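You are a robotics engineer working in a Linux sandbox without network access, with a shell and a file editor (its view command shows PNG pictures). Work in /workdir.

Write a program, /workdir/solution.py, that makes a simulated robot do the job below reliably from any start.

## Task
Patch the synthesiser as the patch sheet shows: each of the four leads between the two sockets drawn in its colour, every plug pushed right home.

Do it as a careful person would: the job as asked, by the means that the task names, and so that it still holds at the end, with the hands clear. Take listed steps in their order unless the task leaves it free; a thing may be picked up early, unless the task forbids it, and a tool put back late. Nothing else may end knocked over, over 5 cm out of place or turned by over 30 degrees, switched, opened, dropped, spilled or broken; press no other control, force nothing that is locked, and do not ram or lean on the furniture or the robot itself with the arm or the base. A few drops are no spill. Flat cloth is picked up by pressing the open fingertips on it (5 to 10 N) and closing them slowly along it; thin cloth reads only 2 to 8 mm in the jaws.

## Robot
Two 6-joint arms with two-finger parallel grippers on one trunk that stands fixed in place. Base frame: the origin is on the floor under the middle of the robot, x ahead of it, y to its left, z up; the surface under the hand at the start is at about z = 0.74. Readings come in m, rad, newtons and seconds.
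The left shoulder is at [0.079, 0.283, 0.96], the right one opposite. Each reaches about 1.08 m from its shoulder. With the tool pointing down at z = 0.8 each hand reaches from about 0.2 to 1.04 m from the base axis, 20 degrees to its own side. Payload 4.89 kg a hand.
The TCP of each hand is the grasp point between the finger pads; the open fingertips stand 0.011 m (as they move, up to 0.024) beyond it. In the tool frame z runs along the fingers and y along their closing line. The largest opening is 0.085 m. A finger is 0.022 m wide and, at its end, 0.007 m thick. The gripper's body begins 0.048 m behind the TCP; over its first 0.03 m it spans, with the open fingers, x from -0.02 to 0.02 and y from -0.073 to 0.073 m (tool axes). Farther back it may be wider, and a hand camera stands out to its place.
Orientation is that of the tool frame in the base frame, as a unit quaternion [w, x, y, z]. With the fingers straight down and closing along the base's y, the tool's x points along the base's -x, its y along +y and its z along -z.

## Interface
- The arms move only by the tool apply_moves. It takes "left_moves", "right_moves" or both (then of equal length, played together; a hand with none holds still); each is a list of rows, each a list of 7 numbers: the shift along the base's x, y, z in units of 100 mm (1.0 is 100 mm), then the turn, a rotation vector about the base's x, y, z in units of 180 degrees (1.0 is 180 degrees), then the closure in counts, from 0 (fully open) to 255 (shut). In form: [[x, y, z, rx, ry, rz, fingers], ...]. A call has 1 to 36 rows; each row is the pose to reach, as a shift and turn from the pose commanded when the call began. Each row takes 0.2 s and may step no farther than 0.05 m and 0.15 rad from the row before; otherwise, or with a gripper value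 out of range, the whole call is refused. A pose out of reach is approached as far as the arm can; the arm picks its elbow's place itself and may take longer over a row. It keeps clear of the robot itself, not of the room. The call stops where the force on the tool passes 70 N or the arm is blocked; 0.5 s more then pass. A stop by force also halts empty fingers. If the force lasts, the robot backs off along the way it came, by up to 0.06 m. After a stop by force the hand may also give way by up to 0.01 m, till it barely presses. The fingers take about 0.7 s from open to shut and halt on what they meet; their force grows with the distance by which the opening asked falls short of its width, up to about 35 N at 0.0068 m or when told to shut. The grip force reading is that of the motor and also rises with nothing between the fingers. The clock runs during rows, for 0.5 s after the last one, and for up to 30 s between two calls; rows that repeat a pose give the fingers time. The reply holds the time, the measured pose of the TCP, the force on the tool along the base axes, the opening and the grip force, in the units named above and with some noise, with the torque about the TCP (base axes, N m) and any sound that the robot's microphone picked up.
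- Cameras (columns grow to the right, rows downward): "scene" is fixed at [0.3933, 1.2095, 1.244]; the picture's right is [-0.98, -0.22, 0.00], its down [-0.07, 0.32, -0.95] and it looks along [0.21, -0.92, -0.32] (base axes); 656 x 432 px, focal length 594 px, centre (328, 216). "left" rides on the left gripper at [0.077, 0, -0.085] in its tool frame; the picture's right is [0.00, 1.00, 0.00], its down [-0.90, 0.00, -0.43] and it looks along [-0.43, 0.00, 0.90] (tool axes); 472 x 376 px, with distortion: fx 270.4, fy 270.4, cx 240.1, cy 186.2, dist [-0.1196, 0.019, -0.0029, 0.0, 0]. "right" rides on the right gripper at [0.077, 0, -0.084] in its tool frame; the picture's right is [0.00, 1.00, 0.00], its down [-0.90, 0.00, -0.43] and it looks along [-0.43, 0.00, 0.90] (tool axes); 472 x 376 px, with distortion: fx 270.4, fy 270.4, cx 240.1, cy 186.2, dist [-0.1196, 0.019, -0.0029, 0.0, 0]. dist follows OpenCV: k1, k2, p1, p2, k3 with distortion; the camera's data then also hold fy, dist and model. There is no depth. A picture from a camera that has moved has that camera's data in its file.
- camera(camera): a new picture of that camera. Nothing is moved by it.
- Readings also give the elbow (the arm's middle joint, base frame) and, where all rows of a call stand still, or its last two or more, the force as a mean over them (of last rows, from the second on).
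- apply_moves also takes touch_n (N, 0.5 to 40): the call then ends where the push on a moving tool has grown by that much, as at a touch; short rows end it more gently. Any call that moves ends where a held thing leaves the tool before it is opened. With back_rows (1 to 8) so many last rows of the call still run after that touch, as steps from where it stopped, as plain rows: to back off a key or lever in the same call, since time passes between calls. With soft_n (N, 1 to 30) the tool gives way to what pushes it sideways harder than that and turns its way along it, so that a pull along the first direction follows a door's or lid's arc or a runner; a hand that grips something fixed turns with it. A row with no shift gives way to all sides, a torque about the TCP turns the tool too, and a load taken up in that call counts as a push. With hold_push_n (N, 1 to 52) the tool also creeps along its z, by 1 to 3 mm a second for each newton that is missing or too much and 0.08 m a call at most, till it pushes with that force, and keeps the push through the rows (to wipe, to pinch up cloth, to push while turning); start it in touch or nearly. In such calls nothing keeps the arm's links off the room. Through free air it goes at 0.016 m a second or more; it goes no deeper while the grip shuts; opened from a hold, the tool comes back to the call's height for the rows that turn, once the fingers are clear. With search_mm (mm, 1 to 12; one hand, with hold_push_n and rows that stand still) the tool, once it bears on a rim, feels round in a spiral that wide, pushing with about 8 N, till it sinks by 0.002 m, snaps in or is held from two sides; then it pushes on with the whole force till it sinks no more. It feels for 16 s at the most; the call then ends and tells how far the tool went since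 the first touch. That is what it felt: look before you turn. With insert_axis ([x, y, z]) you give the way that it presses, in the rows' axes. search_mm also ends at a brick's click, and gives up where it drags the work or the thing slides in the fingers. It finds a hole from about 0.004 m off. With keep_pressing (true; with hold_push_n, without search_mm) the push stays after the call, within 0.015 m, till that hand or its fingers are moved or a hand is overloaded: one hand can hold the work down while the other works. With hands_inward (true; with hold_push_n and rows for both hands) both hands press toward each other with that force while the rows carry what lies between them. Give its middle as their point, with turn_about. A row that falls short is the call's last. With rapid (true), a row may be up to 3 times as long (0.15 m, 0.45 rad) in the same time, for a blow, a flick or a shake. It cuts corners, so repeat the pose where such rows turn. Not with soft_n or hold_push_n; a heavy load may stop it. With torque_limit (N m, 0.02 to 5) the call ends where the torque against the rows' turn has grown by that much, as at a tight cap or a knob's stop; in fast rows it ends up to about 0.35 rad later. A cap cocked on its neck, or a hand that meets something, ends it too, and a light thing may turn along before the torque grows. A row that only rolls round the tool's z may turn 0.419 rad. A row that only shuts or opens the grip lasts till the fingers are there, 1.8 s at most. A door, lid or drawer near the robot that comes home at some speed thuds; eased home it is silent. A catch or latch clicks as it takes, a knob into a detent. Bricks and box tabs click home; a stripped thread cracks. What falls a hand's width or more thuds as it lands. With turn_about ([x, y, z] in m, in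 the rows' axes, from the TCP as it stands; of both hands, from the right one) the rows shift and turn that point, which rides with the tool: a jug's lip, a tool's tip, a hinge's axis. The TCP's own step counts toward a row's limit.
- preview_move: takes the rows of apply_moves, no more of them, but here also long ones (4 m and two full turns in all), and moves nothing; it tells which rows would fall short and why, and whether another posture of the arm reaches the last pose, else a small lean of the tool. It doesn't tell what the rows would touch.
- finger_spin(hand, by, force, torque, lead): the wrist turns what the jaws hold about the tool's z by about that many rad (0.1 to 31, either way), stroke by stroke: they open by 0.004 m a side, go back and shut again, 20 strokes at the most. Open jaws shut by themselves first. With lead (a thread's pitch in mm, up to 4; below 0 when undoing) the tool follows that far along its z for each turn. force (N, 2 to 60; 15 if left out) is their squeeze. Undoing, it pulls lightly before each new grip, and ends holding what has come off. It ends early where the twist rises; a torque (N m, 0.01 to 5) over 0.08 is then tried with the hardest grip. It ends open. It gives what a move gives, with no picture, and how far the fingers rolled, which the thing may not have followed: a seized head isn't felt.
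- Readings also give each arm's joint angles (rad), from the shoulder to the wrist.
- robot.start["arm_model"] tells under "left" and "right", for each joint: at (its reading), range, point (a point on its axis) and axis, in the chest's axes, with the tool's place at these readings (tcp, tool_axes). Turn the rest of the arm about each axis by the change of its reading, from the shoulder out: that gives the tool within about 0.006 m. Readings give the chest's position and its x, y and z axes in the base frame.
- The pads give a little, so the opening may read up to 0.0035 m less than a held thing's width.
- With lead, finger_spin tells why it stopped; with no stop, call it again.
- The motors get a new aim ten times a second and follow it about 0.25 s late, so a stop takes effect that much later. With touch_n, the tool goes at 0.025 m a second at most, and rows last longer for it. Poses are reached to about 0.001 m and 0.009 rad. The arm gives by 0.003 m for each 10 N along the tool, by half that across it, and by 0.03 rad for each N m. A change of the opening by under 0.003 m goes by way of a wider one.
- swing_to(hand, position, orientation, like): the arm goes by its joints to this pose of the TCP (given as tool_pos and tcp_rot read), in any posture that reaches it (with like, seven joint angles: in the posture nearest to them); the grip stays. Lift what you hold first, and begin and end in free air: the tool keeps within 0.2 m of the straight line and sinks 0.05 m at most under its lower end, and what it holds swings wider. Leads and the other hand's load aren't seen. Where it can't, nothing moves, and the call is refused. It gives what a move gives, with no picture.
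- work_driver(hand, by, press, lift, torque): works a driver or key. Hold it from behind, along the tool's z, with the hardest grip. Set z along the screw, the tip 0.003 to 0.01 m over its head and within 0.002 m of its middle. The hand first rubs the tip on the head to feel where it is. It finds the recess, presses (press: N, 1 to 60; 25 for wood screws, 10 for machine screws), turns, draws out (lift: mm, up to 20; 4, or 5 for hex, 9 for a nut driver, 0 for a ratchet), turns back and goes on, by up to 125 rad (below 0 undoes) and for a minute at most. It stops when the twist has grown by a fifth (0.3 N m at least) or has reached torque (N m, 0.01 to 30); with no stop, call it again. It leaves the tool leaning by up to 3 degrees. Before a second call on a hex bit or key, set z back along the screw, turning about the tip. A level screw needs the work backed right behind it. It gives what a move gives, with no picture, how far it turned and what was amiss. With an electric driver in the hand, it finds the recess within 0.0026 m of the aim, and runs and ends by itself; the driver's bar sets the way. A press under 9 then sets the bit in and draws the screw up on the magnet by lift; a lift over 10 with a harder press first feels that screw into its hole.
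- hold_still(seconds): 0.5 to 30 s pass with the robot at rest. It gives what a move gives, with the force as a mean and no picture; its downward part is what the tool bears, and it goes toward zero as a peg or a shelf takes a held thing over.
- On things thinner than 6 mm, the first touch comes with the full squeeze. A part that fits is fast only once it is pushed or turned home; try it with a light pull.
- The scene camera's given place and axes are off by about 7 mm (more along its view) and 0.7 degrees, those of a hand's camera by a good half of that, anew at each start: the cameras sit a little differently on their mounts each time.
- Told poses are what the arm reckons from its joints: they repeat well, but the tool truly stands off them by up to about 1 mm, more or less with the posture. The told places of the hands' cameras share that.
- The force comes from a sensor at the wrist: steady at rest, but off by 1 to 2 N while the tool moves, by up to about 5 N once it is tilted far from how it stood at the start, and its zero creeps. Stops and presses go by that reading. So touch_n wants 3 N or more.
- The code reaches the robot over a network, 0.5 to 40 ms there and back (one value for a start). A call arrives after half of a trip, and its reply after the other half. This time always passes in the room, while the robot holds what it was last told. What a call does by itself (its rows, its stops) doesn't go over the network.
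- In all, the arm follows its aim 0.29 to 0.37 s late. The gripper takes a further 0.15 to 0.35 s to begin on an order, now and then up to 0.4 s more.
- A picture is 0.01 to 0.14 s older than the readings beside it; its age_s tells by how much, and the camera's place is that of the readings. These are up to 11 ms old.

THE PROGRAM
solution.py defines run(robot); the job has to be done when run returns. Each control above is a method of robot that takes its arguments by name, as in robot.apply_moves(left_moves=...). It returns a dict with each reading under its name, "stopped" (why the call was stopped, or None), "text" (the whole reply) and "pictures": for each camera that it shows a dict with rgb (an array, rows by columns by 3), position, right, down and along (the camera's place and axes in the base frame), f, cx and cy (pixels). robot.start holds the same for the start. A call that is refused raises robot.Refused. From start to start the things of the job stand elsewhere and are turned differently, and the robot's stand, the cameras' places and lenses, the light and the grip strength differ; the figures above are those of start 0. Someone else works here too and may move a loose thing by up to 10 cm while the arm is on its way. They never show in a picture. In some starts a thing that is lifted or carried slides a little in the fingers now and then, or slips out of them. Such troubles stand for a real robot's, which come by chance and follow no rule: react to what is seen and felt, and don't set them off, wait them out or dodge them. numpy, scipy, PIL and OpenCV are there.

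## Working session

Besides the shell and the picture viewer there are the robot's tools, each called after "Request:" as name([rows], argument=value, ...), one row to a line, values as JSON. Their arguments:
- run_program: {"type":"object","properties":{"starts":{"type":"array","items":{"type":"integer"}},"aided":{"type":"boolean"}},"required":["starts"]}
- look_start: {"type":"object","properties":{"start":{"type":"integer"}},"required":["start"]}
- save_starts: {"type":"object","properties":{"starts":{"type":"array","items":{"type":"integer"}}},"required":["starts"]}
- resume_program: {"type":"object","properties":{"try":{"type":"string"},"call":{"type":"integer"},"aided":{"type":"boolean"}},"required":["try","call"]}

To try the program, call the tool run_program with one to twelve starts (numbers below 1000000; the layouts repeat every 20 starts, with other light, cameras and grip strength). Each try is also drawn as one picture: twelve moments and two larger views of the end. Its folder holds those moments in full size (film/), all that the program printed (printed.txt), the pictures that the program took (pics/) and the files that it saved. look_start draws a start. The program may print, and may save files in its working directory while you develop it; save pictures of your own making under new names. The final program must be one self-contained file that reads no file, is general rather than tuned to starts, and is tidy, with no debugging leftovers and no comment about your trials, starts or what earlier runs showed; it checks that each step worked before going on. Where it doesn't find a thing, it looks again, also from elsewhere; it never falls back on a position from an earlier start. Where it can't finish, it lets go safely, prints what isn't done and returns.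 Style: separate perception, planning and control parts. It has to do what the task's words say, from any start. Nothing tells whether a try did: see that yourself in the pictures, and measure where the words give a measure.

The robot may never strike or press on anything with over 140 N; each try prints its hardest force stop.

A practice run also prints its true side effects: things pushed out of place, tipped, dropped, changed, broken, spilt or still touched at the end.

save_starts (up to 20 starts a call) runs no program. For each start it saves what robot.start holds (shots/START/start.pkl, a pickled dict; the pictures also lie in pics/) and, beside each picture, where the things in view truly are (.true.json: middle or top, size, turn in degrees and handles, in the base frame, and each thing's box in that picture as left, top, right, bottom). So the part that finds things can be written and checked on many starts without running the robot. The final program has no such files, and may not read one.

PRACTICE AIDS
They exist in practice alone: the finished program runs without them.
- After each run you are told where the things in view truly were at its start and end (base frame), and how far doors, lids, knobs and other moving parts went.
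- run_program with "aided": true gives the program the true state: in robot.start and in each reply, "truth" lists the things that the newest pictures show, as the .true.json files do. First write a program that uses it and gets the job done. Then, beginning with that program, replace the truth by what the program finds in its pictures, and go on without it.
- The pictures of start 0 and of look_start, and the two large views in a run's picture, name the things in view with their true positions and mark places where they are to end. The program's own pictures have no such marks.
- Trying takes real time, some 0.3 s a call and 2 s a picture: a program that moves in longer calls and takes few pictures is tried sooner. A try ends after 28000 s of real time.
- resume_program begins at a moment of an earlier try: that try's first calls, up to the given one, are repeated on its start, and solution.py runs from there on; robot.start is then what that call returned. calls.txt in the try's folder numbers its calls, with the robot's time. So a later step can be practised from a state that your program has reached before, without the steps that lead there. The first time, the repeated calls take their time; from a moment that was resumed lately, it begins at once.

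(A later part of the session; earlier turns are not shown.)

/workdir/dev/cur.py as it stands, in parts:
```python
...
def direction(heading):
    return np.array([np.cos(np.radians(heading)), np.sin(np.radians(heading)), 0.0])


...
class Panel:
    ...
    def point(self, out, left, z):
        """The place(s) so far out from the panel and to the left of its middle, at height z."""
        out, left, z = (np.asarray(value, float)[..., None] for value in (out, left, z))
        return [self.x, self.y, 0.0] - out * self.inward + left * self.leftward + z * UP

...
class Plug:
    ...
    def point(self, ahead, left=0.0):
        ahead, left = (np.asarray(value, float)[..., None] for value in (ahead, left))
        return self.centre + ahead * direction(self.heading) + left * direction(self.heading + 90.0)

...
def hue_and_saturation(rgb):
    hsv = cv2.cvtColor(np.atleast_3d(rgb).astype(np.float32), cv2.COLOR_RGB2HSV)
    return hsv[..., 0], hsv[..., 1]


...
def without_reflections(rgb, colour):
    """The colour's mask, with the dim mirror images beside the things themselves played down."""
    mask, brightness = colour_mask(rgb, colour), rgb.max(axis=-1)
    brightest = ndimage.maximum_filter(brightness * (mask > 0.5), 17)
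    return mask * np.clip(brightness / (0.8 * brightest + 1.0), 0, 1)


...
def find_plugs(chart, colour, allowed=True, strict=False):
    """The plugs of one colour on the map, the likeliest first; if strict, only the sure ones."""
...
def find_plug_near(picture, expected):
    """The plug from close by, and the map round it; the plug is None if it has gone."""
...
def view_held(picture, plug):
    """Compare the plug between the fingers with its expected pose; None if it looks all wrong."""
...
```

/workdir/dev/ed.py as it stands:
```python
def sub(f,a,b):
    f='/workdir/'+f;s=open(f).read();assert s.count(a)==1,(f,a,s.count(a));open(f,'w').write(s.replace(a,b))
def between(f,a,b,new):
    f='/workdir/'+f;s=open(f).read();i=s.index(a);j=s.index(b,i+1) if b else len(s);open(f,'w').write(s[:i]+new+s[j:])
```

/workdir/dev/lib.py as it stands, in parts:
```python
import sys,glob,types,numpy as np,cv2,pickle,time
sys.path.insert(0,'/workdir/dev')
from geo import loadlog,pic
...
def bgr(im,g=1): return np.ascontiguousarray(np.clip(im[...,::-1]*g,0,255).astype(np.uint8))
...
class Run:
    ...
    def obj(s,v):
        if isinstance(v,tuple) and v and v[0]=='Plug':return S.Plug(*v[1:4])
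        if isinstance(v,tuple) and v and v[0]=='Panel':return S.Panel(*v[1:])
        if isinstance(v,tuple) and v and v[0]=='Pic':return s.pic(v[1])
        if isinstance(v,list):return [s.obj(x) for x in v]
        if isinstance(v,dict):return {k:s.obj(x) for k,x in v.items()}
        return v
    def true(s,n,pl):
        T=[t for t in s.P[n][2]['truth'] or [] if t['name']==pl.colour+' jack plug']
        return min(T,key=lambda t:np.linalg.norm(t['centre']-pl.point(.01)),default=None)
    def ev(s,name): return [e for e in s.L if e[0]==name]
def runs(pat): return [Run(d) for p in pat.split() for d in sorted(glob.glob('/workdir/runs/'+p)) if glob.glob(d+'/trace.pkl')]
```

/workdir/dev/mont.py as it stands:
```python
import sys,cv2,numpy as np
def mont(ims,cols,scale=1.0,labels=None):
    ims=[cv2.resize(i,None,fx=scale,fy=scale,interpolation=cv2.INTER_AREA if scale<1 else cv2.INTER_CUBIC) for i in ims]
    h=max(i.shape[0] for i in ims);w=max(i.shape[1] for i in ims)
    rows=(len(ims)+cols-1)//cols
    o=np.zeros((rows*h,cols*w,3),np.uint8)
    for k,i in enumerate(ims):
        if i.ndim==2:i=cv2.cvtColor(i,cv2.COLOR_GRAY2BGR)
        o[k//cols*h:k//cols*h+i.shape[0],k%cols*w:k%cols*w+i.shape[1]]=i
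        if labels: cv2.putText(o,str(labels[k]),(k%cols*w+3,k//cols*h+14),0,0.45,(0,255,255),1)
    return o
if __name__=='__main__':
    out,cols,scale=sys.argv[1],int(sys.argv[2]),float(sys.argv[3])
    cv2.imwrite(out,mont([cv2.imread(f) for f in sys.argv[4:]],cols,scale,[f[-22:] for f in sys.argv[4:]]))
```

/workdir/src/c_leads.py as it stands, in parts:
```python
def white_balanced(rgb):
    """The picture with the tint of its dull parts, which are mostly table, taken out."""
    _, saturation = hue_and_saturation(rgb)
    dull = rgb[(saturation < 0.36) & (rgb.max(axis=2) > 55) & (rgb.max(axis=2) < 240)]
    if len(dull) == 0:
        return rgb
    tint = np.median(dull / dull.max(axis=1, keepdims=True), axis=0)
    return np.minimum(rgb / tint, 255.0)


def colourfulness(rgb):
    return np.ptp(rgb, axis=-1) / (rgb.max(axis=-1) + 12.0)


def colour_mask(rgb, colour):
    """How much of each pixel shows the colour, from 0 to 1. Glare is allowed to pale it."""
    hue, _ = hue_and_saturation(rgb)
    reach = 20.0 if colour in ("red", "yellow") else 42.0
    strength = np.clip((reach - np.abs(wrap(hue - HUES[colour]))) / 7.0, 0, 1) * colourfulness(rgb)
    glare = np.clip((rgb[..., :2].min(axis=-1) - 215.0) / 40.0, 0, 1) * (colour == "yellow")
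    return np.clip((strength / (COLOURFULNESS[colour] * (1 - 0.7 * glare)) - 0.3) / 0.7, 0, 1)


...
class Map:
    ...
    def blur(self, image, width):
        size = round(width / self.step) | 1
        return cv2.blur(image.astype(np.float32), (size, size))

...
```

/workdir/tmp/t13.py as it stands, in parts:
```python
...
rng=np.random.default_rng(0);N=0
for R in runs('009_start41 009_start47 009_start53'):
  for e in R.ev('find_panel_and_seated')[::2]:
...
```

```bash
cd /workdir && cat > tmp/t16.py <<'E'
import sys;sys.path.insert(0,'/workdir/dev')
from lib import *
E={};H={};bad=[]
for R in runs(sys.argv[1]):
  fault=False
  for e in R.L:
    if e[0]=='next_step':fault=False
    if e[0]=='fault' and e[1] in('slide','offgrip'):fault=True
    if e[0] in('view_held','find_plug_near'):
        p,x=R.obj(e[1]);n=e[1][0][1];t=R.true(n,x)
        if e[0]=='find_plug_near':
            f,ch=S.find_plug_near(p,x)
            if not f or not t:bad.append((R.name[9:],n,'none'));continue
            d=(f.point(.01)-t['centre'])*1e3;v=[d@S.direction(f.heading),d@S.direction(f.heading+90),(f.heading-t['yaw']+180)%180-90];E.setdefault(x.colour,[]).append(v)
            if np.abs(v).max()>3:bad.append((R.name[9:],n,x.colour[0],np.round(v,1).tolist()))
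        elif not fault:
            v=S.view_held(p,x)
            if not v:bad.append((R.name[9:],n,'heldnone'));continue
            H.setdefault(x.colour,[]).append([v.ahead*1e3,v.left*1e3,v.stretch*1e3,v.hooked])
            if max(abs(v.ahead),abs(v.stretch))>.0035 or v.hooked:bad.append((R.name[9:],n,'held',np.round(H[x.colour][-1],1).tolist()))
for D in(E,H):
    for c,v in D.items():print(c,len(v),np.mean(v,0).round(1),np.std(v,0).round(1),np.abs(v).max(0).round(1))
print(len(bad),bad[:14])
E
python tmp/t16.py '009_* 010_*' | cut -c1-600; python - <<'E'
import sys;sys.path.insert(0,'/workdir/dev')
from ed import *
between('src/c_leads.py','def white_balanced(','def colourfulness','''def white_balanced(rgb):
    """The picture with its highlights at full scale, and with the tint of the table taken out."""
    white = np.percentile(cv2.blur(rgb[..., :2].min(axis=2), (3, 3)), 99.97)
    rgb = rgb * np.float32(255.0 / max(white, 185.0))
    _, saturation = hue_and_saturation(rgb)
    dull = rgb[(saturation < 0.36) & (rgb.max(axis=2) > 55) & (rgb.max(axis=2) < 235)]
    tint = np.median(dull / dull.max(axis=1, keepdims=True), axis=0) if len(dull) else 1.0
    return np.minimum(rgb / tint, 255.0)


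''')
sub('src/c_leads.py','- 215.0) / 40.0','- 200.0) / 40.0')
E
python tmp/t16.py '009_* 010_*' | cut -c1-900
```

```text
red 86 [0.2 0.  0.1] [0.5 0.7 0.4] [1.5 2.1 1.4]
yellow 79 [ 0.3 -0.8  0.2] [0.6 2.1 1.5] [ 1.4  7.2 11. ]
green 48 [-0.1  0.3  0.1] [0.7 0.7 0.6] [1.8 1.9 1.7]
blue 68 [ 0.3  0.1 -0.1] [0.7 0.7 0.5] [1.9 1.7 1.3]
green 40 [ 0.1  0.3 -1.2  0. ] [0.6 0.4 0.4 0. ] [1.4 1.2 2.5 0. ]
yellow 51 [-0.6  0.  -2.2  0. ] [3.3 0.6 3.3 0. ] [ 9.3  1.2 10.8  0. ]
blue 38 [-0.3  0.3 -1.4  0. ] [0.8 0.4 0.5 0. ] [2.3 1.  2.3 0. ]
red 38 [ 0.8  0.3 -0.7  0. ] [0.6 0.4 0.4 0. ] [2.7 1.3 2.5 0. ]
20 [('64', 25, 'y', [1.0, -6.5, 0.0]), ('64', 31, 'y', [0.6, -6.9, -1.7]), ('64', 35, 'y', [0.6, -4.5, 1.9]), ('64', 70, 'held', [-5.7, -0.5, -7.2, 0.0]), ('64', 88, 'y', [0.4, -7.0, -1.3]), ('64', 93, 'held', [-8.7, -1.0, -9.7, 0.0]), ('64', 108, 'y', [0.8, -4.7, 0.8]), ('64', 119, 'held', [-7.2, -0.8, -9.2, 0.0]), ('64', 132, 'y', [-1.1, -7.2, -11.0]), ('64', 133, 'held', [-6.7, -1.1, -10.7, 0.0]), ('64', 152, 'held', [-8.3, -1.0, -9.8, 0.0]), ('64', 165, 'none'), ('64', 171, 'y', [1.4, -6.0, 0.3]), ('64', 182, 'held', [-9.2, -1.1, -10.7, 0.0])]
red 86 [0.2 0.  0.1] [0.5 0.7 0.4] [1.6 2.  1.2]
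yellow 80 [ 0.3 -0.1  0.2] [0.6 0.8 0.6] [1.4 2.3 1.8]
green 48 [-0.1  0.3  0.1] [0.7 0.7 0.6] [1.7 1.9 1.7]
blue 68 [ 0.4  0.1 -0.1] [1.4 0.7 0.5] [10.4  1.7  1.3]
green 40 [ 0.2  0.3 -1.2  0. ] [0.6 0.4 0.4 0. ] [1.4 1.1 2.  0. ]
yellow 51 [ 0.5  0.  -1.1  0. ] [1.1 0.6 1.1 0. ] [2.4 1.1 4.2 0. ]
blue 38 [-0.3  0.3 -1.4  0. ] [0.8 0.4 0.5 0. ] [2.3 1.  2.3 0. ]
red 38 [ 0.8  0.3 -0.8  0. ] [0.6 0.4 0.5 0. ] [2.7 1.3 2.5 0. ]
3 [('47', 37, 'b', [10.4, -0.3, -0.6]), ('64', 133, 'held', [-0.2, -1.1, -4.2, 0.0]), ('64', 182, 'held', [-2.2, -1.1, -3.7, 0.0])]
```

```bash
cd /workdir && cat > tmp/t14.py <<'E'
import sys;sys.path.insert(0,'/workdir/dev')
from lib import *
R=Run('009_start47')
e=[e for e in R.ev('find_plug_near') if e[1][0][1]==37][0]
p,x=R.obj(e[1]);f,ch=S.find_plug_near(p,x);r=S.find_plugs(ch,'blue',np.linalg.norm(ch.grid-x.centre,axis=2)<.025)[0];print(x.centre,r.centre,f.centre)
A=[bgr(p.rgb),bgr(p.balanced),bgr(S.without_reflections(p.balanced,'blue')[...,None].repeat(3,2),255)]
cv2.imwrite('tmp/b1.png',np.hstack(A))
E
python tmp/t14.py;  python dev/tr.py 010_start78 13,25 | cut -c1-170 | tail -15; python -c "
import cv2,numpy as np
a,b=cv2.imread('tmp/b1.png'),cv2.imread('tmp/a.png');cv2.imwrite('tmp/a.png',np.vstack([a,cv2.resize(b,(a.shape[1],b.shape[0]*a.shape[1]//b.shape[1]))]))"
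```

```text
[0.7521 0.3996 0.747 ] [0.7421 0.4046 0.747 ] [0.7633 0.4017 0.747 ]
 58 Shif y  [ 0.02 -0.06] -2  [set_down heard: pop]
 61 Conn y 5 [ 0.07 -0.  ] -30  (z0 t90 e 0.3 0.4 -0) held 0.8 -0.0 -0.7 (z-0.4 t90)* 15
 66 Conn b 8 [ 0.25 -0.15] -10  (z0 t90 e 0.2 0.0 -1) held 0.8 0.1 -1.2 (z0.3 t90)* 15
 71 Conn b 6 [ 0.17 -0.03] 75  (z0 t86 e -0.4 -0.9 -0) held 0.0 0.1 -1.5 (z0.2 t90)* 17
 76 Carr r 0 [0.25 0.22] 5 ->[0.25 0.12] (z0 t90 e 0.5 -0.3 -0) room [10. 30.] [stop reach_down 1N] !!wn beside the red plug
 80 Carr r 1 [0.24 0.24] 5 ->[0.25 0.12] (z0 t90 e -0.2 -0.4 -0) room [30. 11.] [stop reach_down 1N] !!wn beside the red plug
 84 Carr r 0 [0.25 0.22] 5 ->[0.25 0.12] (z0 t90 e 0.3 -0.5 0) room [11. 30.] [stop reach_down 1N] !!wn beside the red plug
 88 Carr r 1 [0.24 0.24] 5 ->[0.25 0.12] (z0 t90 e 1.0 -1.0 0) room [30. 11.] [stop reach_down 1N] !!wn beside the red plug
 92 Carr r 0 [0.25 0.22] 5 ->[0.25 0.12] (z0 t90 e 0.3 -0.3 -0) room [11. 30.] [stop reach_down 1N] !!wn beside the red plug
 96 Carr r 1 [0.24 0.24] 5 ->[0.25 0.12] (z0 t90 e 1.0 -1.0 -0) room [30. 12.] [stop reach_down 1N] !!wn beside the red plug
 100 Carr r 1 [0.24 0.25] 5 ->[0.25 0.12] (z0 t90 e 0.0 -0.8 0) room [30. 13.] [stop reach_down 1N] !!wn beside the red plug
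 104 Carr r 0 [0.25 0.22] 5 ->[0.25 0.12] (z0 t90 e 0.2 -0.6 -0) room [14. 30.] [stop reach_down 2N] [stop press_level 1N]
 109 Conn r 4 [0.31 0.2 ] 60  (z2 t94 e -0.1 -1.2 -1) held 2.1 0.2 -0.9 (z0.2 t90)* 17
 114 Conn r 2 [0.15 0.08] 85  (z0 t90 e -0.8 -0.9 -0) room [30. 12.] [stop reach_down 1N] held 1.8 -0.0 -0.7 (z-0.2 t90)* 15
 END {0: -0.2, 2: -0.3, 4: 0.1, 5: 0.1, 6: 0.0, 7: -0.0, 8: -0.0, 9: -0.1}
```

View /workdir/tmp/a.png

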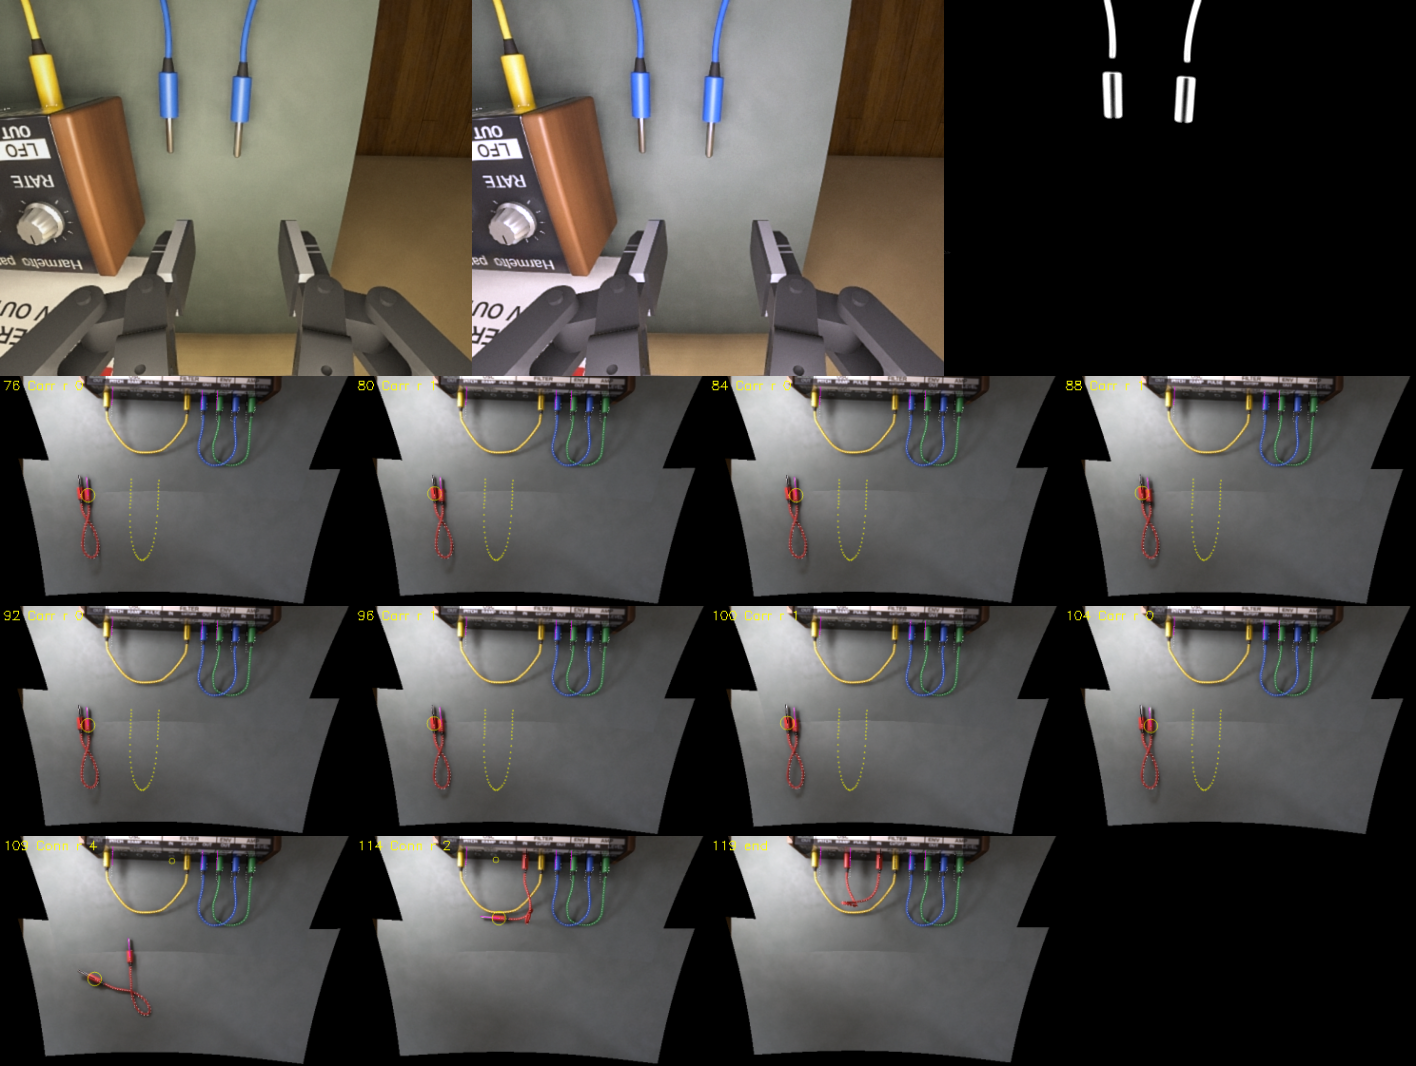

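```bash
cd /workdir && wc -l src/*.py && cat dev/build.sh && cat src/a_head.py && cat src/c_leads.py
```

```text
  153 src/a_head.py
  200 src/b_see.py
  169 src/c_leads.py
  214 src/d_scene.py
  266 src/e_plan.py
  421 src/f_control.py
 1423 total
cd /workdir; cat src/*.py > solution.py; for f in "$@"; do cat dev/$f.py >> solution.py; done; python -c "import solution"
"""Patch the synthesiser as its patch sheet shows.

Perception finds the row of sockets, reads the sheet and maps the leads with the hand cameras.
Planning picks the next lead to patch, or to carry to a better place first.
Control grips, carries and inserts the plugs, and checks each step by sight and by force.
Lengths are in metres, angles in degrees and forces in newtons; places are in the base frame.
"""
import functools
import heapq
import itertools
from collections import Counter
from dataclasses import dataclass, field, replace

import cv2
import numpy as np
from scipy import ndimage, sparse
from scipy.optimize import least_squares
from scipy.sparse.csgraph import dijkstra
from scipy.spatial.distance import cdist
from scipy.spatial.transform import Rotation

TABLE_Z = 0.74
UP = np.array([0.0, 0.0, 1.0])

SOCKETS = 10
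SOCKET_PITCH = 0.038
SOCKET_Z = TABLE_Z + 0.034
NUT_RADIUS = 0.0066
HOLE_RADIUS = 0.0034
SYNTH_HALF_WIDTH = 0.21

# A plug along its axis, from the middle of its coloured barrel: black boot, barrel, metal shaft.
BARREL_RADIUS = 0.007
BARREL_HALF = 0.016
BOOT_END = -0.026
SHAFT_END = 0.046
SHAFT_RADIUS = 0.0032
LYING_Z = TABLE_Z + BARREL_RADIUS
CABLE_LENGTH = 0.28

HUES = {"red": 358.0, "yellow": 50.0, "green": 130.0, "blue": 225.0}
COLOURFULNESS = {"red": 0.6, "yellow": 0.62, "green": 0.46, "blue": 0.58}


def direction(heading):
    return np.array([np.cos(np.radians(heading)), np.sin(np.radians(heading)), 0.0])


def heading_of(vector):
    return float(np.degrees(np.arctan2(vector[1], vector[0])))


def wrap(angle):
    return (angle + 180.0) % 360.0 - 180.0


def at_height(point, z):
    return np.array([point[0], point[1], z])


@dataclass(frozen=True)
class Panel:
    """The synthesiser's front: the middle of its row of sockets, and the heading into them."""
    x: float
    y: float
    heading: float

    @property
    def inward(self):
        return direction(self.heading)

    @property
    def leftward(self):
        return direction(self.heading + 90.0)

    def point(self, out, left, z):
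        """The place(s) so far out from the panel and to the left of its middle, at height z."""
        out, left, z = (np.asarray(value, float)[..., None] for value in (out, left, z))
        return [self.x, self.y, 0.0] - out * self.inward + left * self.leftward + z * UP

    def local(self, points):
        """How far out from the panel and to the left of its middle the points lie."""
        offset = np.asarray(points)[..., :2] - [self.x, self.y]
        return np.stack([-offset @ self.inward[:2], offset @ self.leftward[:2]], axis=-1)

    def shifted(self, out, left):
        return Panel(*self.point(out, left, 0.0)[:2], self.heading)

    def socket(self, index):
        return self.point(0.0, socket_left(index), SOCKET_Z)

    def clearance(self, points):
        """How far the points lie outside the synthesiser's footprint."""
        out, left = np.moveaxis(self.local(points), -1, 0)
        return np.maximum(out, np.abs(left) - SYNTH_HALF_WIDTH)

    def plug(self, colour, out, left, z=LYING_Z):
        """A plug that points at the panel from there."""
        return Plug(colour, self.point(out, left, z), self.heading)

    def gap(self, plug):
        """What is left between the plug's barrel and the panel."""
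        return float(self.local(plug.point(BARREL_HALF))[0])


def socket_left(index):
    """Sockets are counted from the left, as the robot sees them."""
    return ((SOCKETS - 1) / 2 - np.asarray(index)) * SOCKET_PITCH


def nearest_socket(left):
    return int(np.clip(round((SOCKETS - 1) / 2 - left / SOCKET_PITCH), 0, SOCKETS - 1))


@dataclass(frozen=True, eq=False)
class Plug:
    """A plug, by the middle of its barrel and the way that its shaft points."""
    colour: str
    centre: np.ndarray
    heading: float

    def point(self, ahead, left=0.0):
        ahead, left = (np.asarray(value, float)[..., None] for value in (ahead, left))
        return self.centre + ahead * direction(self.heading) + left * direction(self.heading + 90.0)

    def axis(self):
        """Points from the tip to the end of the boot."""
        return self.point(np.linspace(SHAFT_END, BOOT_END, 25))


@dataclass(frozen=True, eq=False)
class Lead:
    """A lead: its loose plugs (of two, the left one first) and its seated plugs by socket.

    shape holds points all along it. under tells, for each place where another lead lies on it,
    that lead's colour and how far along from the first plug it is, from 0 to 1."""
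    shape: np.ndarray
    loose: tuple = ()
    seated: dict = field(default_factory=dict)
    under: tuple = ()
    crossed: bool = False

    @property
    def plugs(self):
        return (*self.loose, *self.seated.values())

    @property
    def whole(self):
        """Whether both of its plugs have been found."""
        return len(self.plugs) == 2


def white_balanced(rgb):
    """The picture with its highlights at full scale, and with the tint of the table taken out."""
    white = np.percentile(cv2.blur(rgb[..., :2].min(axis=2), (3, 3)), 99.97)
    rgb = rgb * np.float32(255.0 / max(white, 185.0))
    _, saturation = hue_and_saturation(rgb)
    dull = rgb[(saturation < 0.36) & (rgb.max(axis=2) > 55) & (rgb.max(axis=2) < 235)]
    tint = np.median(dull / dull.max(axis=1, keepdims=True), axis=0) if len(dull) else 1.0
    return np.minimum(rgb / tint, 255.0)


def colourfulness(rgb):
    return np.ptp(rgb, axis=-1) / (rgb.max(axis=-1) + 12.0)


def colour_mask(rgb, colour):
    """How much of each pixel shows the colour, from 0 to 1. Glare is allowed to pale it."""
    hue, _ = hue_and_saturation(rgb)
    reach = 20.0 if colour in ("red", "yellow") else 42.0
    strength = np.clip((reach - np.abs(wrap(hue - HUES[colour]))) / 7.0, 0, 1) * colourfulness(rgb)
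    glare = np.clip((rgb[..., :2].min(axis=-1) - 200.0) / 40.0, 0, 1) * (colour == "yellow")
    return np.clip((strength / (COLOURFULNESS[colour] * (1 - 0.7 * glare)) - 0.3) / 0.7, 0, 1)


def without_reflections(rgb, colour):
    """The colour's mask, with the dim mirror images beside the things themselves played down."""
    mask, brightness = colour_mask(rgb, colour), rgb.max(axis=-1)
    brightest = ndimage.maximum_filter(brightness * (mask > 0.5), 17)
    return mask * np.clip(brightness / (0.8 * brightest + 1.0), 0, 1)


class Map:
    """A level plane seen from above, pieced together from pictures; the earlier ones go first."""

    def __init__(self, pictures, middle, half_size, step):
        self.step = step
        self.corner = np.asarray(middle, float) - [*half_size, 0.0]
        shape = np.round(2 * np.asarray(half_size) / step).astype(int)
        self.grid = self.points(np.moveaxis(np.indices(shape), 0, -1))
        self.rgb = np.zeros((*shape, 3), np.float32)
        self.seen = np.zeros(shape, bool)
        for picture in pictures:
            fresh = picture.shows(self.grid) & ~self.seen
            self.rgb[fresh] = picture.sample(self.grid, picture.balanced)[fresh]
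            self.seen |= fresh
        self.masks = {colour: colour_mask(self.rgb, colour) for colour in HUES}

    def points(self, cells):
        return self.corner + np.asarray(cells) @ np.eye(2, 3) * self.step

    def cells(self, points):
        return (np.asarray(points)[..., :2] - self.corner[:2]) / self.step

    def read(self, image, points):
        """The values of an image on this map at the points; 0 beyond its edge."""
        cells = np.moveaxis(self.cells(points), -1, 0)
        return ndimage.map_coordinates(image.astype(np.float32), cells, order=1)

    def blur(self, image, width):
        size = round(width / self.step) | 1
        return cv2.blur(image.astype(np.float32), (size, size))

    def others(self, colour):
        """The mask of all other colours."""
        return np.minimum(sum(mask for name, mask in self.masks.items() if name != colour), 1.0)

    def bridged(self, colour):
        """The colour's mask, carried on under the cables that cross it."""
        closed = ndimage.grey_closing(self.masks[colour], round(0.01 / self.step) | 1)
        crossing = ndimage.maximum_filter(self.others(colour), 3)
        return np.maximum(self.masks[colour], np.minimum(closed, crossing))


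def find_plugs(chart, colour, allowed=True, strict=False):
    """The plugs of one colour on the map, the likeliest first; if strict, only the sure ones."""
    mask = chart.bridged(colour)
    thick = (chart.blur(mask, 0.009) > 0.7) & (chart.blur(mask, 0.05) < 0.6) & allowed
    centres = chart.grid[thick]
    headings = np.arange(-180, 180, 5)
    brightness = chart.rgb.max(axis=2)
    darkness = np.clip(1.0 - brightness / (chart.blur(brightness, 0.05) + 1.0), 0, 0.5) * chart.seen
    near_cable = ndimage.maximum_filter(mask, round(0.004 / chart.step) | 1)
    evidence = [  # weight, image, and where on the plug it is read: so many mm ahead and to the left
        (2.0, mask, range(-12, 13, 4), (-4.5, 0, 4.5)),
        (-0.5, mask, (-12, -6, 0, 6, 12), (-10.5, 10.5)),
        (-0.5, mask, (22, 28, 34, 40), (-3, 3)),
        (-0.5, mask, (-21,), (-4, 0, 4)),
        (0.5, near_cable, (-30, -34, -38), (0,)),
        (0.6, darkness, (-19, -22), (-2, 2))]
    score = np.zeros((len(centres), len(headings)))
    for weight, image, ahead, left in evidence:
        ahead, left = np.array(list(itertools.product(ahead, left))).T / 1000
        probes = np.array([Plug(colour, np.zeros(3), angle).point(ahead, left) for angle in headings])
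        score += weight * chart.read(image, centres[:, None, None] + probes).mean(axis=2)
    plugs = []
    while score.size and score.max() > (1.9 if strict else 1.3):
        best, turn = np.unravel_index(score.argmax(), score.shape)
        plugs.append(Plug(colour, centres[best], float(headings[turn])))
        axis = plugs[-1].point(np.linspace(BOOT_END - 0.01, BARREL_HALF, 12))
        score[cdist(centres, axis).min(axis=1) < 1.5 * BARREL_RADIUS] = 0
    return plugs


def barrel_axes(plug, eye):
    """Unit vectors along the barrel, across it as seen from the eye, and toward the eye."""
    axis = direction(plug.heading)
    side = np.cross(eye - plug.centre, axis)
    side /= np.linalg.norm(side)
    return axis, side, np.cross(axis, side)


def barrel_outline(plug, eye):
    """Points on the barrel's outline as seen from the eye, and a step outward from each."""
    axis, side, toward = barrel_axes(plug, eye)
    points, outward = [], []
    for sign in (-1, 1):
        for ahead in np.linspace(-0.8, 0.8, 9) * BARREL_HALF:
            points.append(plug.point(ahead) + sign * BARREL_RADIUS * side)
            outward.append(sign * side)
        end = plug.point(sign * BARREL_HALF)
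        face_shows = (eye - end) @ axis * sign > 0
        for angle in np.radians((-48, -42, 42, 48) if face_shows else (-40, -24, -8, 8, 24, 40)):
            rim = np.cos(angle) * (-toward if face_shows else toward) + np.sin(angle) * side
            points.append(end + BARREL_RADIUS * rim)
            outward.append(sign * axis)
    return np.array(points), 0.001 * np.array(outward)


def barrel_edges(picture, mask, plug, reach):
    """Pairs the barrel's outline with the edges of its colour within reach (in pixels).

    Gives the outline's points, the edges' pixels and the outward directions in the picture."""
    points, outward = barrel_outline(plug, picture.position)
    pixels = picture.project(points)
    normals = picture.project(points + outward) - pixels
    normals /= np.linalg.norm(normals, axis=1, keepdims=True) + 1e-9
    steps = np.arange(-reach, reach + 0.01, 0.25)
    probes = pixels[:, None] + steps[:, None] * normals[:, None]
    profiles = ndimage.map_coordinates(mask, [probes[..., 1], probes[..., 0]], order=1)
    falls = -ndimage.gaussian_filter1d(profiles, 3.0, axis=1, order=1)
    clear = ((falls.max(axis=1) > 0.35 * np.median(falls.max(axis=1)))
             & (falls.max(axis=1) > 0.01) & picture.shows(points))
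    edges = pixels + steps[falls.argmax(axis=1), None] * normals
    return points[clear], edges[clear], normals[clear]


def fit_plug(plug, picture):
    """The plug, set right by its barrel's outline in the picture if that outline is clear."""
    mask = without_reflections(picture.balanced, plug.colour)
    spread = np.array([0.02, 0.02, 30.0])

    def moved(change):
        return Plug(plug.colour, plug.centre + at_height(change, 0.0), plug.heading + change[2])

    def errors(change, body, edges, normals):
        trial = moved(change)
        pixels = picture.project(trial.point(body[:, 0], body[:, 1]) + body[:, 2:] * UP)
        return np.concatenate([change / spread, ((pixels - edges) * normals).sum(axis=1) / 0.5])

    change = np.zeros(3)
    for slack in (0.005, 0.003, 0.002):
        now = moved(change)
        reach = max(2.5, slack * picture.focal[0] / np.linalg.norm(now.centre - picture.position))
        points, edges, normals = barrel_edges(picture, mask, now, reach)
        body = Rotation.from_euler("z", -now.heading, degrees=True).apply(points - now.centre)
        fit = least_squares(errors, change, loss="cauchy", x_scale=spread, args=(body, edges, normals))
        change = fit.x
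    return moved(change) if np.sum(np.abs(fit.fun[3:]) < 3.0) >= 14 else plug
```

```bash
cd /workdir && cat src/d_scene.py
```

```text
def find_seated(picture, panel, socket):
    """The plug whose barrel shows on this socket's axis, or None."""
    step = 0.0005
    out = np.arange(-0.008, 0.07, step)
    length = round(2 * BARREL_HALF / step)
    mouth = panel.plug("", 0.0, socket_left(socket), SOCKET_Z)
    _, side, toward = barrel_axes(mouth, picture.position)
    angles = np.radians(np.arange(-50, 51, 10))[:, None]
    skin = mouth.point(-out[:, None]) + BARREL_RADIUS * (np.cos(angles) * toward + np.sin(angles) * side)
    strip = picture.sample(skin, picture.balanced)
    colour = max(HUES, key=lambda name: colour_mask(strip, name).sum())
    mask = colour_mask(strip, colour)
    rise = ndimage.gaussian_filter1d((mask * strip.max(axis=2)).mean(axis=1), 2.0, order=1)
    fall = ndimage.maximum_filter1d(-rise, 11)
    front = np.argmax(rise[:-length - 4] + fall[length + 4:])
    if np.percentile(mask[front:front + length].mean(axis=1), 25) < 0.22:
        return None
    rough = panel.plug(colour, out[front] + BARREL_HALF, socket_left(socket), SOCKET_Z)
    fitted = fit_plug(rough, picture)
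    return panel.plug(colour, out[front] + BARREL_HALF, panel.local(fitted.centre)[1], SOCKET_Z)


def read_sockets(picture, panel):
    """The panel, set right by what shows at each socket, and the plugs in it by socket.

    None if the panel isn't about there."""
    marks = {}
    for nut in picture.to_level(find_nuts(picture, panel, half_height=0.02), SOCKET_Z):
        socket = nearest_socket(panel.local(nut)[1])
        if np.linalg.norm(nut - panel.socket(socket)) < 0.006:
            marks.setdefault(socket, nut)
    seated = {socket: plug for socket in range(SOCKETS)
              if socket not in marks and (plug := find_seated(picture, panel, socket))}
    marks.update({socket: plug.point(BARREL_HALF) for socket, plug in seated.items()})
    if len(marks) < SOCKETS - 2:
        return None
    panel = fit_panel(marks)
    misses = np.linalg.norm(panel.socket(list(marks)) - list(marks.values()), axis=1)
    if np.sum(misses < 0.002) < SOCKETS - 3:
        return None
    return panel, {socket: panel.plug(plug.colour, panel.local(plug.centre)[0], socket_left(socket), SOCKET_Z)
                   for socket, plug in seated.items()}


def find_moved_panel(picture, guess):
    """As read_sockets, for a panel that may stand anywhere in the picture."""
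    chart = Map([picture], guess.point(0.02, 0.0, SOCKET_Z), (0.17, 0.34), 0.0015)
    plugs = [fit_plug(plug, picture) for colour in HUES for plug in find_plugs(chart, colour)[:4]
             if abs(wrap(plug.heading - guess.heading)) < 45]
    panel = find_panel(picture, guess, plugs)
    return panel and read_sockets(picture, panel)


def trace_cable(chart, colour, start, end):
    """The likeliest way of the cable between two places; it may pass under other leads."""
    cost = 1.0 / (0.03 + chart.blur(chart.masks[colour], 0.004) + 0.1 * chart.others(colour))
    number = np.arange(cost.size).reshape(cost.shape)
    links = [(number[:-1], number[1:]), (number[:, :-1], number[:, 1:]),
             (number[:-1, :-1], number[1:, 1:]), (number[:-1, 1:], number[1:, :-1])]
    weights = [(cost.flat[a] + cost.flat[b]).ravel() * length
               for (a, b), length in zip(links, (1.0, 1.0, 1.41, 1.41))]
    ends = [np.concatenate([link[side].ravel() for link in links]) for side in (0, 1)]
    graph = sparse.csr_matrix((np.concatenate(weights), ends), shape=(cost.size, cost.size))
    cells = np.round(chart.cells([start, end])).astype(int)
    first, last = np.ravel_multi_index(cells.T, cost.shape, mode="clip")
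    _, onward = dijkstra(graph, directed=False, indices=last, return_predecessors=True)
    way = [first]
    while way[-1] != last:
        way.append(onward[way[-1]])
    return chart.grid.reshape(-1, 3)[way]


def cover_of(chart, colour, allowed):
    """A thin scatter of points over all that shows the colour."""
    points = chart.grid[(chart.blur(chart.masks[colour], 0.004) > 0.3) & allowed]
    return points[np.unique(np.round(points / 0.008), axis=0, return_index=True)[1]]


def follow_lead(chart, colour, lead):
    """Follow the lead from plug to plug to see how it lies."""
    loose = lead.loose
    first, second = lead.plugs
    cable = trace_cable(chart, colour, first.point(BOOT_END - 0.004), second.point(BOOT_END - 0.004))
    line = np.vstack([first.axis, cable[::2], second.axis])
    crossed = np.linalg.norm(np.diff(cable, axis=0), axis=1).sum() < 0.6 * CABLE_LENGTH
    area = np.sum(line[:, 0] * np.roll(line[:, 1], -1) - line[:, 1] * np.roll(line[:, 0], -1))
    if len(loose) == 2 and (area < 0) != crossed:
        loose, line = loose[::-1], line[::-1]
    own = chart.read(chart.masks[colour], line)
    under = []
    for other in set(HUES) - {colour}:
        hidden = ((chart.read(chart.masks[other], line) > own + 0.15)
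                  & (chart.read(chart.blur(chart.masks[other], 0.03), line) > 0.07))
        under += [(other, index / len(line)) for index in np.flatnonzero(hidden[1:] & ~hidden[:-1])]
    away = cdist(lead.shape[:, :2], line[:, :2]).min(axis=1)
    shape = np.vstack([line[::2], lead.shape[(away > 0.012) & (away < CABLE_LENGTH / 2)]])
    return Lead(shape, loose, lead.seated, tuple(sorted(under)), crossed)


def find_table(chart, panel):
    """The part of the map that is table, with or without leads on it."""
    smooth = chart.blur(chart.rgb, 0.005)
    brightness = smooth.max(axis=2)
    plain = (chart.seen & (colourfulness(smooth) < 0.22) & (panel.clearance(chart.grid) > 0)
             & (brightness > 0.3 * np.median(brightness[chart.seen])))
    parts, _ = ndimage.label(plain)
    sizes = np.bincount(parts[plain], minlength=1)
    near_table = ndimage.distance_transform_edt(parts != sizes.argmax()) * chart.step < 0.02
    walled = ndimage.binary_fill_holes(near_table | (panel.clearance(chart.grid) <= 0))
    return (ndimage.distance_transform_edt(walled) * chart.step > 0.02) & chart.seen


@dataclass(frozen=True, eq=False)
class Scene:
    """All that is known of the table: the panel, the leads by colour, and the free room."""
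    panel: Panel
    leads: dict
    chart: Map
    table: np.ndarray

    def room(self):
        free = np.pad(self.table & (self.panel.clearance(self.chart.grid) > 0), 1)
        return ndimage.distance_transform_edt(free)[1:-1, 1:-1] * self.chart.step

    def has_room_for(self, points):
        return self.chart.read(self.room, points).min() > 0.03


def map_table(pictures, panel):
    return Map(pictures, panel.point(0.19, 0.0, LYING_Z), (0.33, 0.54), 0.0015)


def find_leads(pictures, panel, seated, strict):
    """The scene that these pictures of the table show."""
    chart = map_table(pictures, panel)
    table = find_table(chart, panel)
    allowed = table & (panel.clearance(chart.grid) > 0.004)
    leads = {}
    for colour in HUES:
        own = {socket: plug for socket, plug in seated.items() if plug.colour == colour}
        taken = [picture.to_level(plug.centre, LYING_Z) for plug in own.values() for picture in pictures]
        loose = [plug for plug in find_plugs(chart, colour, allowed, strict)
                 if all(np.linalg.norm(plug.centre - place) > 0.02 for place in taken)]
        lead = Lead(cover_of(chart, colour, allowed), tuple(loose[:max(2 - len(own), 0)]), own)
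        leads[colour] = follow_lead(chart, colour, lead) if lead.whole else lead
    return Scene(panel, leads, chart, table)


def other_leads(scene, picture, colour):
    """Points all over the leads of the other colours, brought up to date by a new picture."""
    chart = map_table([picture], scene.panel)
    allowed = scene.table & (scene.panel.clearance(chart.grid) > 0.004)
    known = [lead.shape[~picture.shows(lead.shape)] for name, lead in scene.leads.items() if name != colour]
    return np.vstack(known + [cover_of(chart, name, allowed) for name in HUES if name != colour])


def find_plug_near(picture, expected):
    """The plug from close by, and the map round it; the plug is None if it has gone."""
    chart = Map([picture], expected.centre, (0.08, 0.08), 0.001)
    near = np.linalg.norm(chart.grid - expected.centre, axis=2) < 0.025
    plugs = [plug for plug in find_plugs(chart, expected.colour, near)
             if np.linalg.norm(plug.centre - expected.centre) < 0.012]
    return (fit_plug(plugs[0], picture) if plugs else None), chart


def room_beside(chart, plug):
    """How far the table is clear of leads to the left and to the right of the barrel's axis."""
    busy = sum(chart.masks.values())
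    ahead = np.linspace(-0.014, 0.01, 13)[:, None]
    aside = np.arange(BARREL_RADIUS + 0.003, 0.03, 0.001)
    return [np.append(aside[chart.read(busy, plug.point(ahead, side * aside)).max(axis=0) > 0.5], 0.03)[0]
            for side in (1, -1)]


def other_lead_at_shaft(chart, plug):
    ahead = np.linspace(BARREL_HALF - 0.004, SHAFT_END, 18)[:, None]
    return chart.read(chart.others(plug.colour), plug.point(ahead, [-0.003, 0.0, 0.003])).max() > 0.5


@dataclass(frozen=True)
class HeldView:
    """How a held plug looks against where it should be."""
    ahead: float
    left: float
    stretch: float
    hooked: bool


def view_held(picture, plug):
    """Compare the plug between the fingers with its expected pose; None if it looks all wrong."""
    step = 0.0005
    ahead = np.arange(-0.045, 0.06, step)
    aside = np.arange(-0.012, 0.0121, step)
    strip = picture.sample(plug.point(ahead[:, None], aside), picture.balanced)
    strip = cv2.GaussianBlur(strip, (0, 0), 1.0)
    mask = colour_mask(strip, plug.colour)
    core = np.abs(aside) < 0.0016
    runs, count = ndimage.label(mask[:, core].max(axis=1) > 0.4)
    spans = [ahead[runs == run][[0, -1]] for run in range(1, count + 1)]
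    barrel = [span for span in spans[1:] if span[0] < BARREL_HALF + 0.01]
    if not barrel or spans[0][0] > BOOT_END:
        return None
    boot_end, front = spans[0][1], barrel[-1][1]
    rim = picture.to_level(plug.point(BARREL_HALF) + BARREL_RADIUS * UP, plug.centre[2])
    front_shift = front - (rim - plug.centre) @ direction(plug.heading)
    collar = mask[np.abs(ahead - barrel[0][0] - 0.001) < 0.002].mean(axis=0)
    left = np.average(aside, weights=np.minimum(collar, 0.6))
    shaft = strip[(ahead > front + 0.001) & (ahead < front + 0.024)][:, np.abs(aside - left) < 0.002]
    hooked = any(colour_mask(shaft, other).mean(axis=1).max() > 0.6
                 for other in HUES if other != plug.colour)
    return HeldView(front_shift, left, front_shift - (boot_end - BOOT_END), hooked)
```

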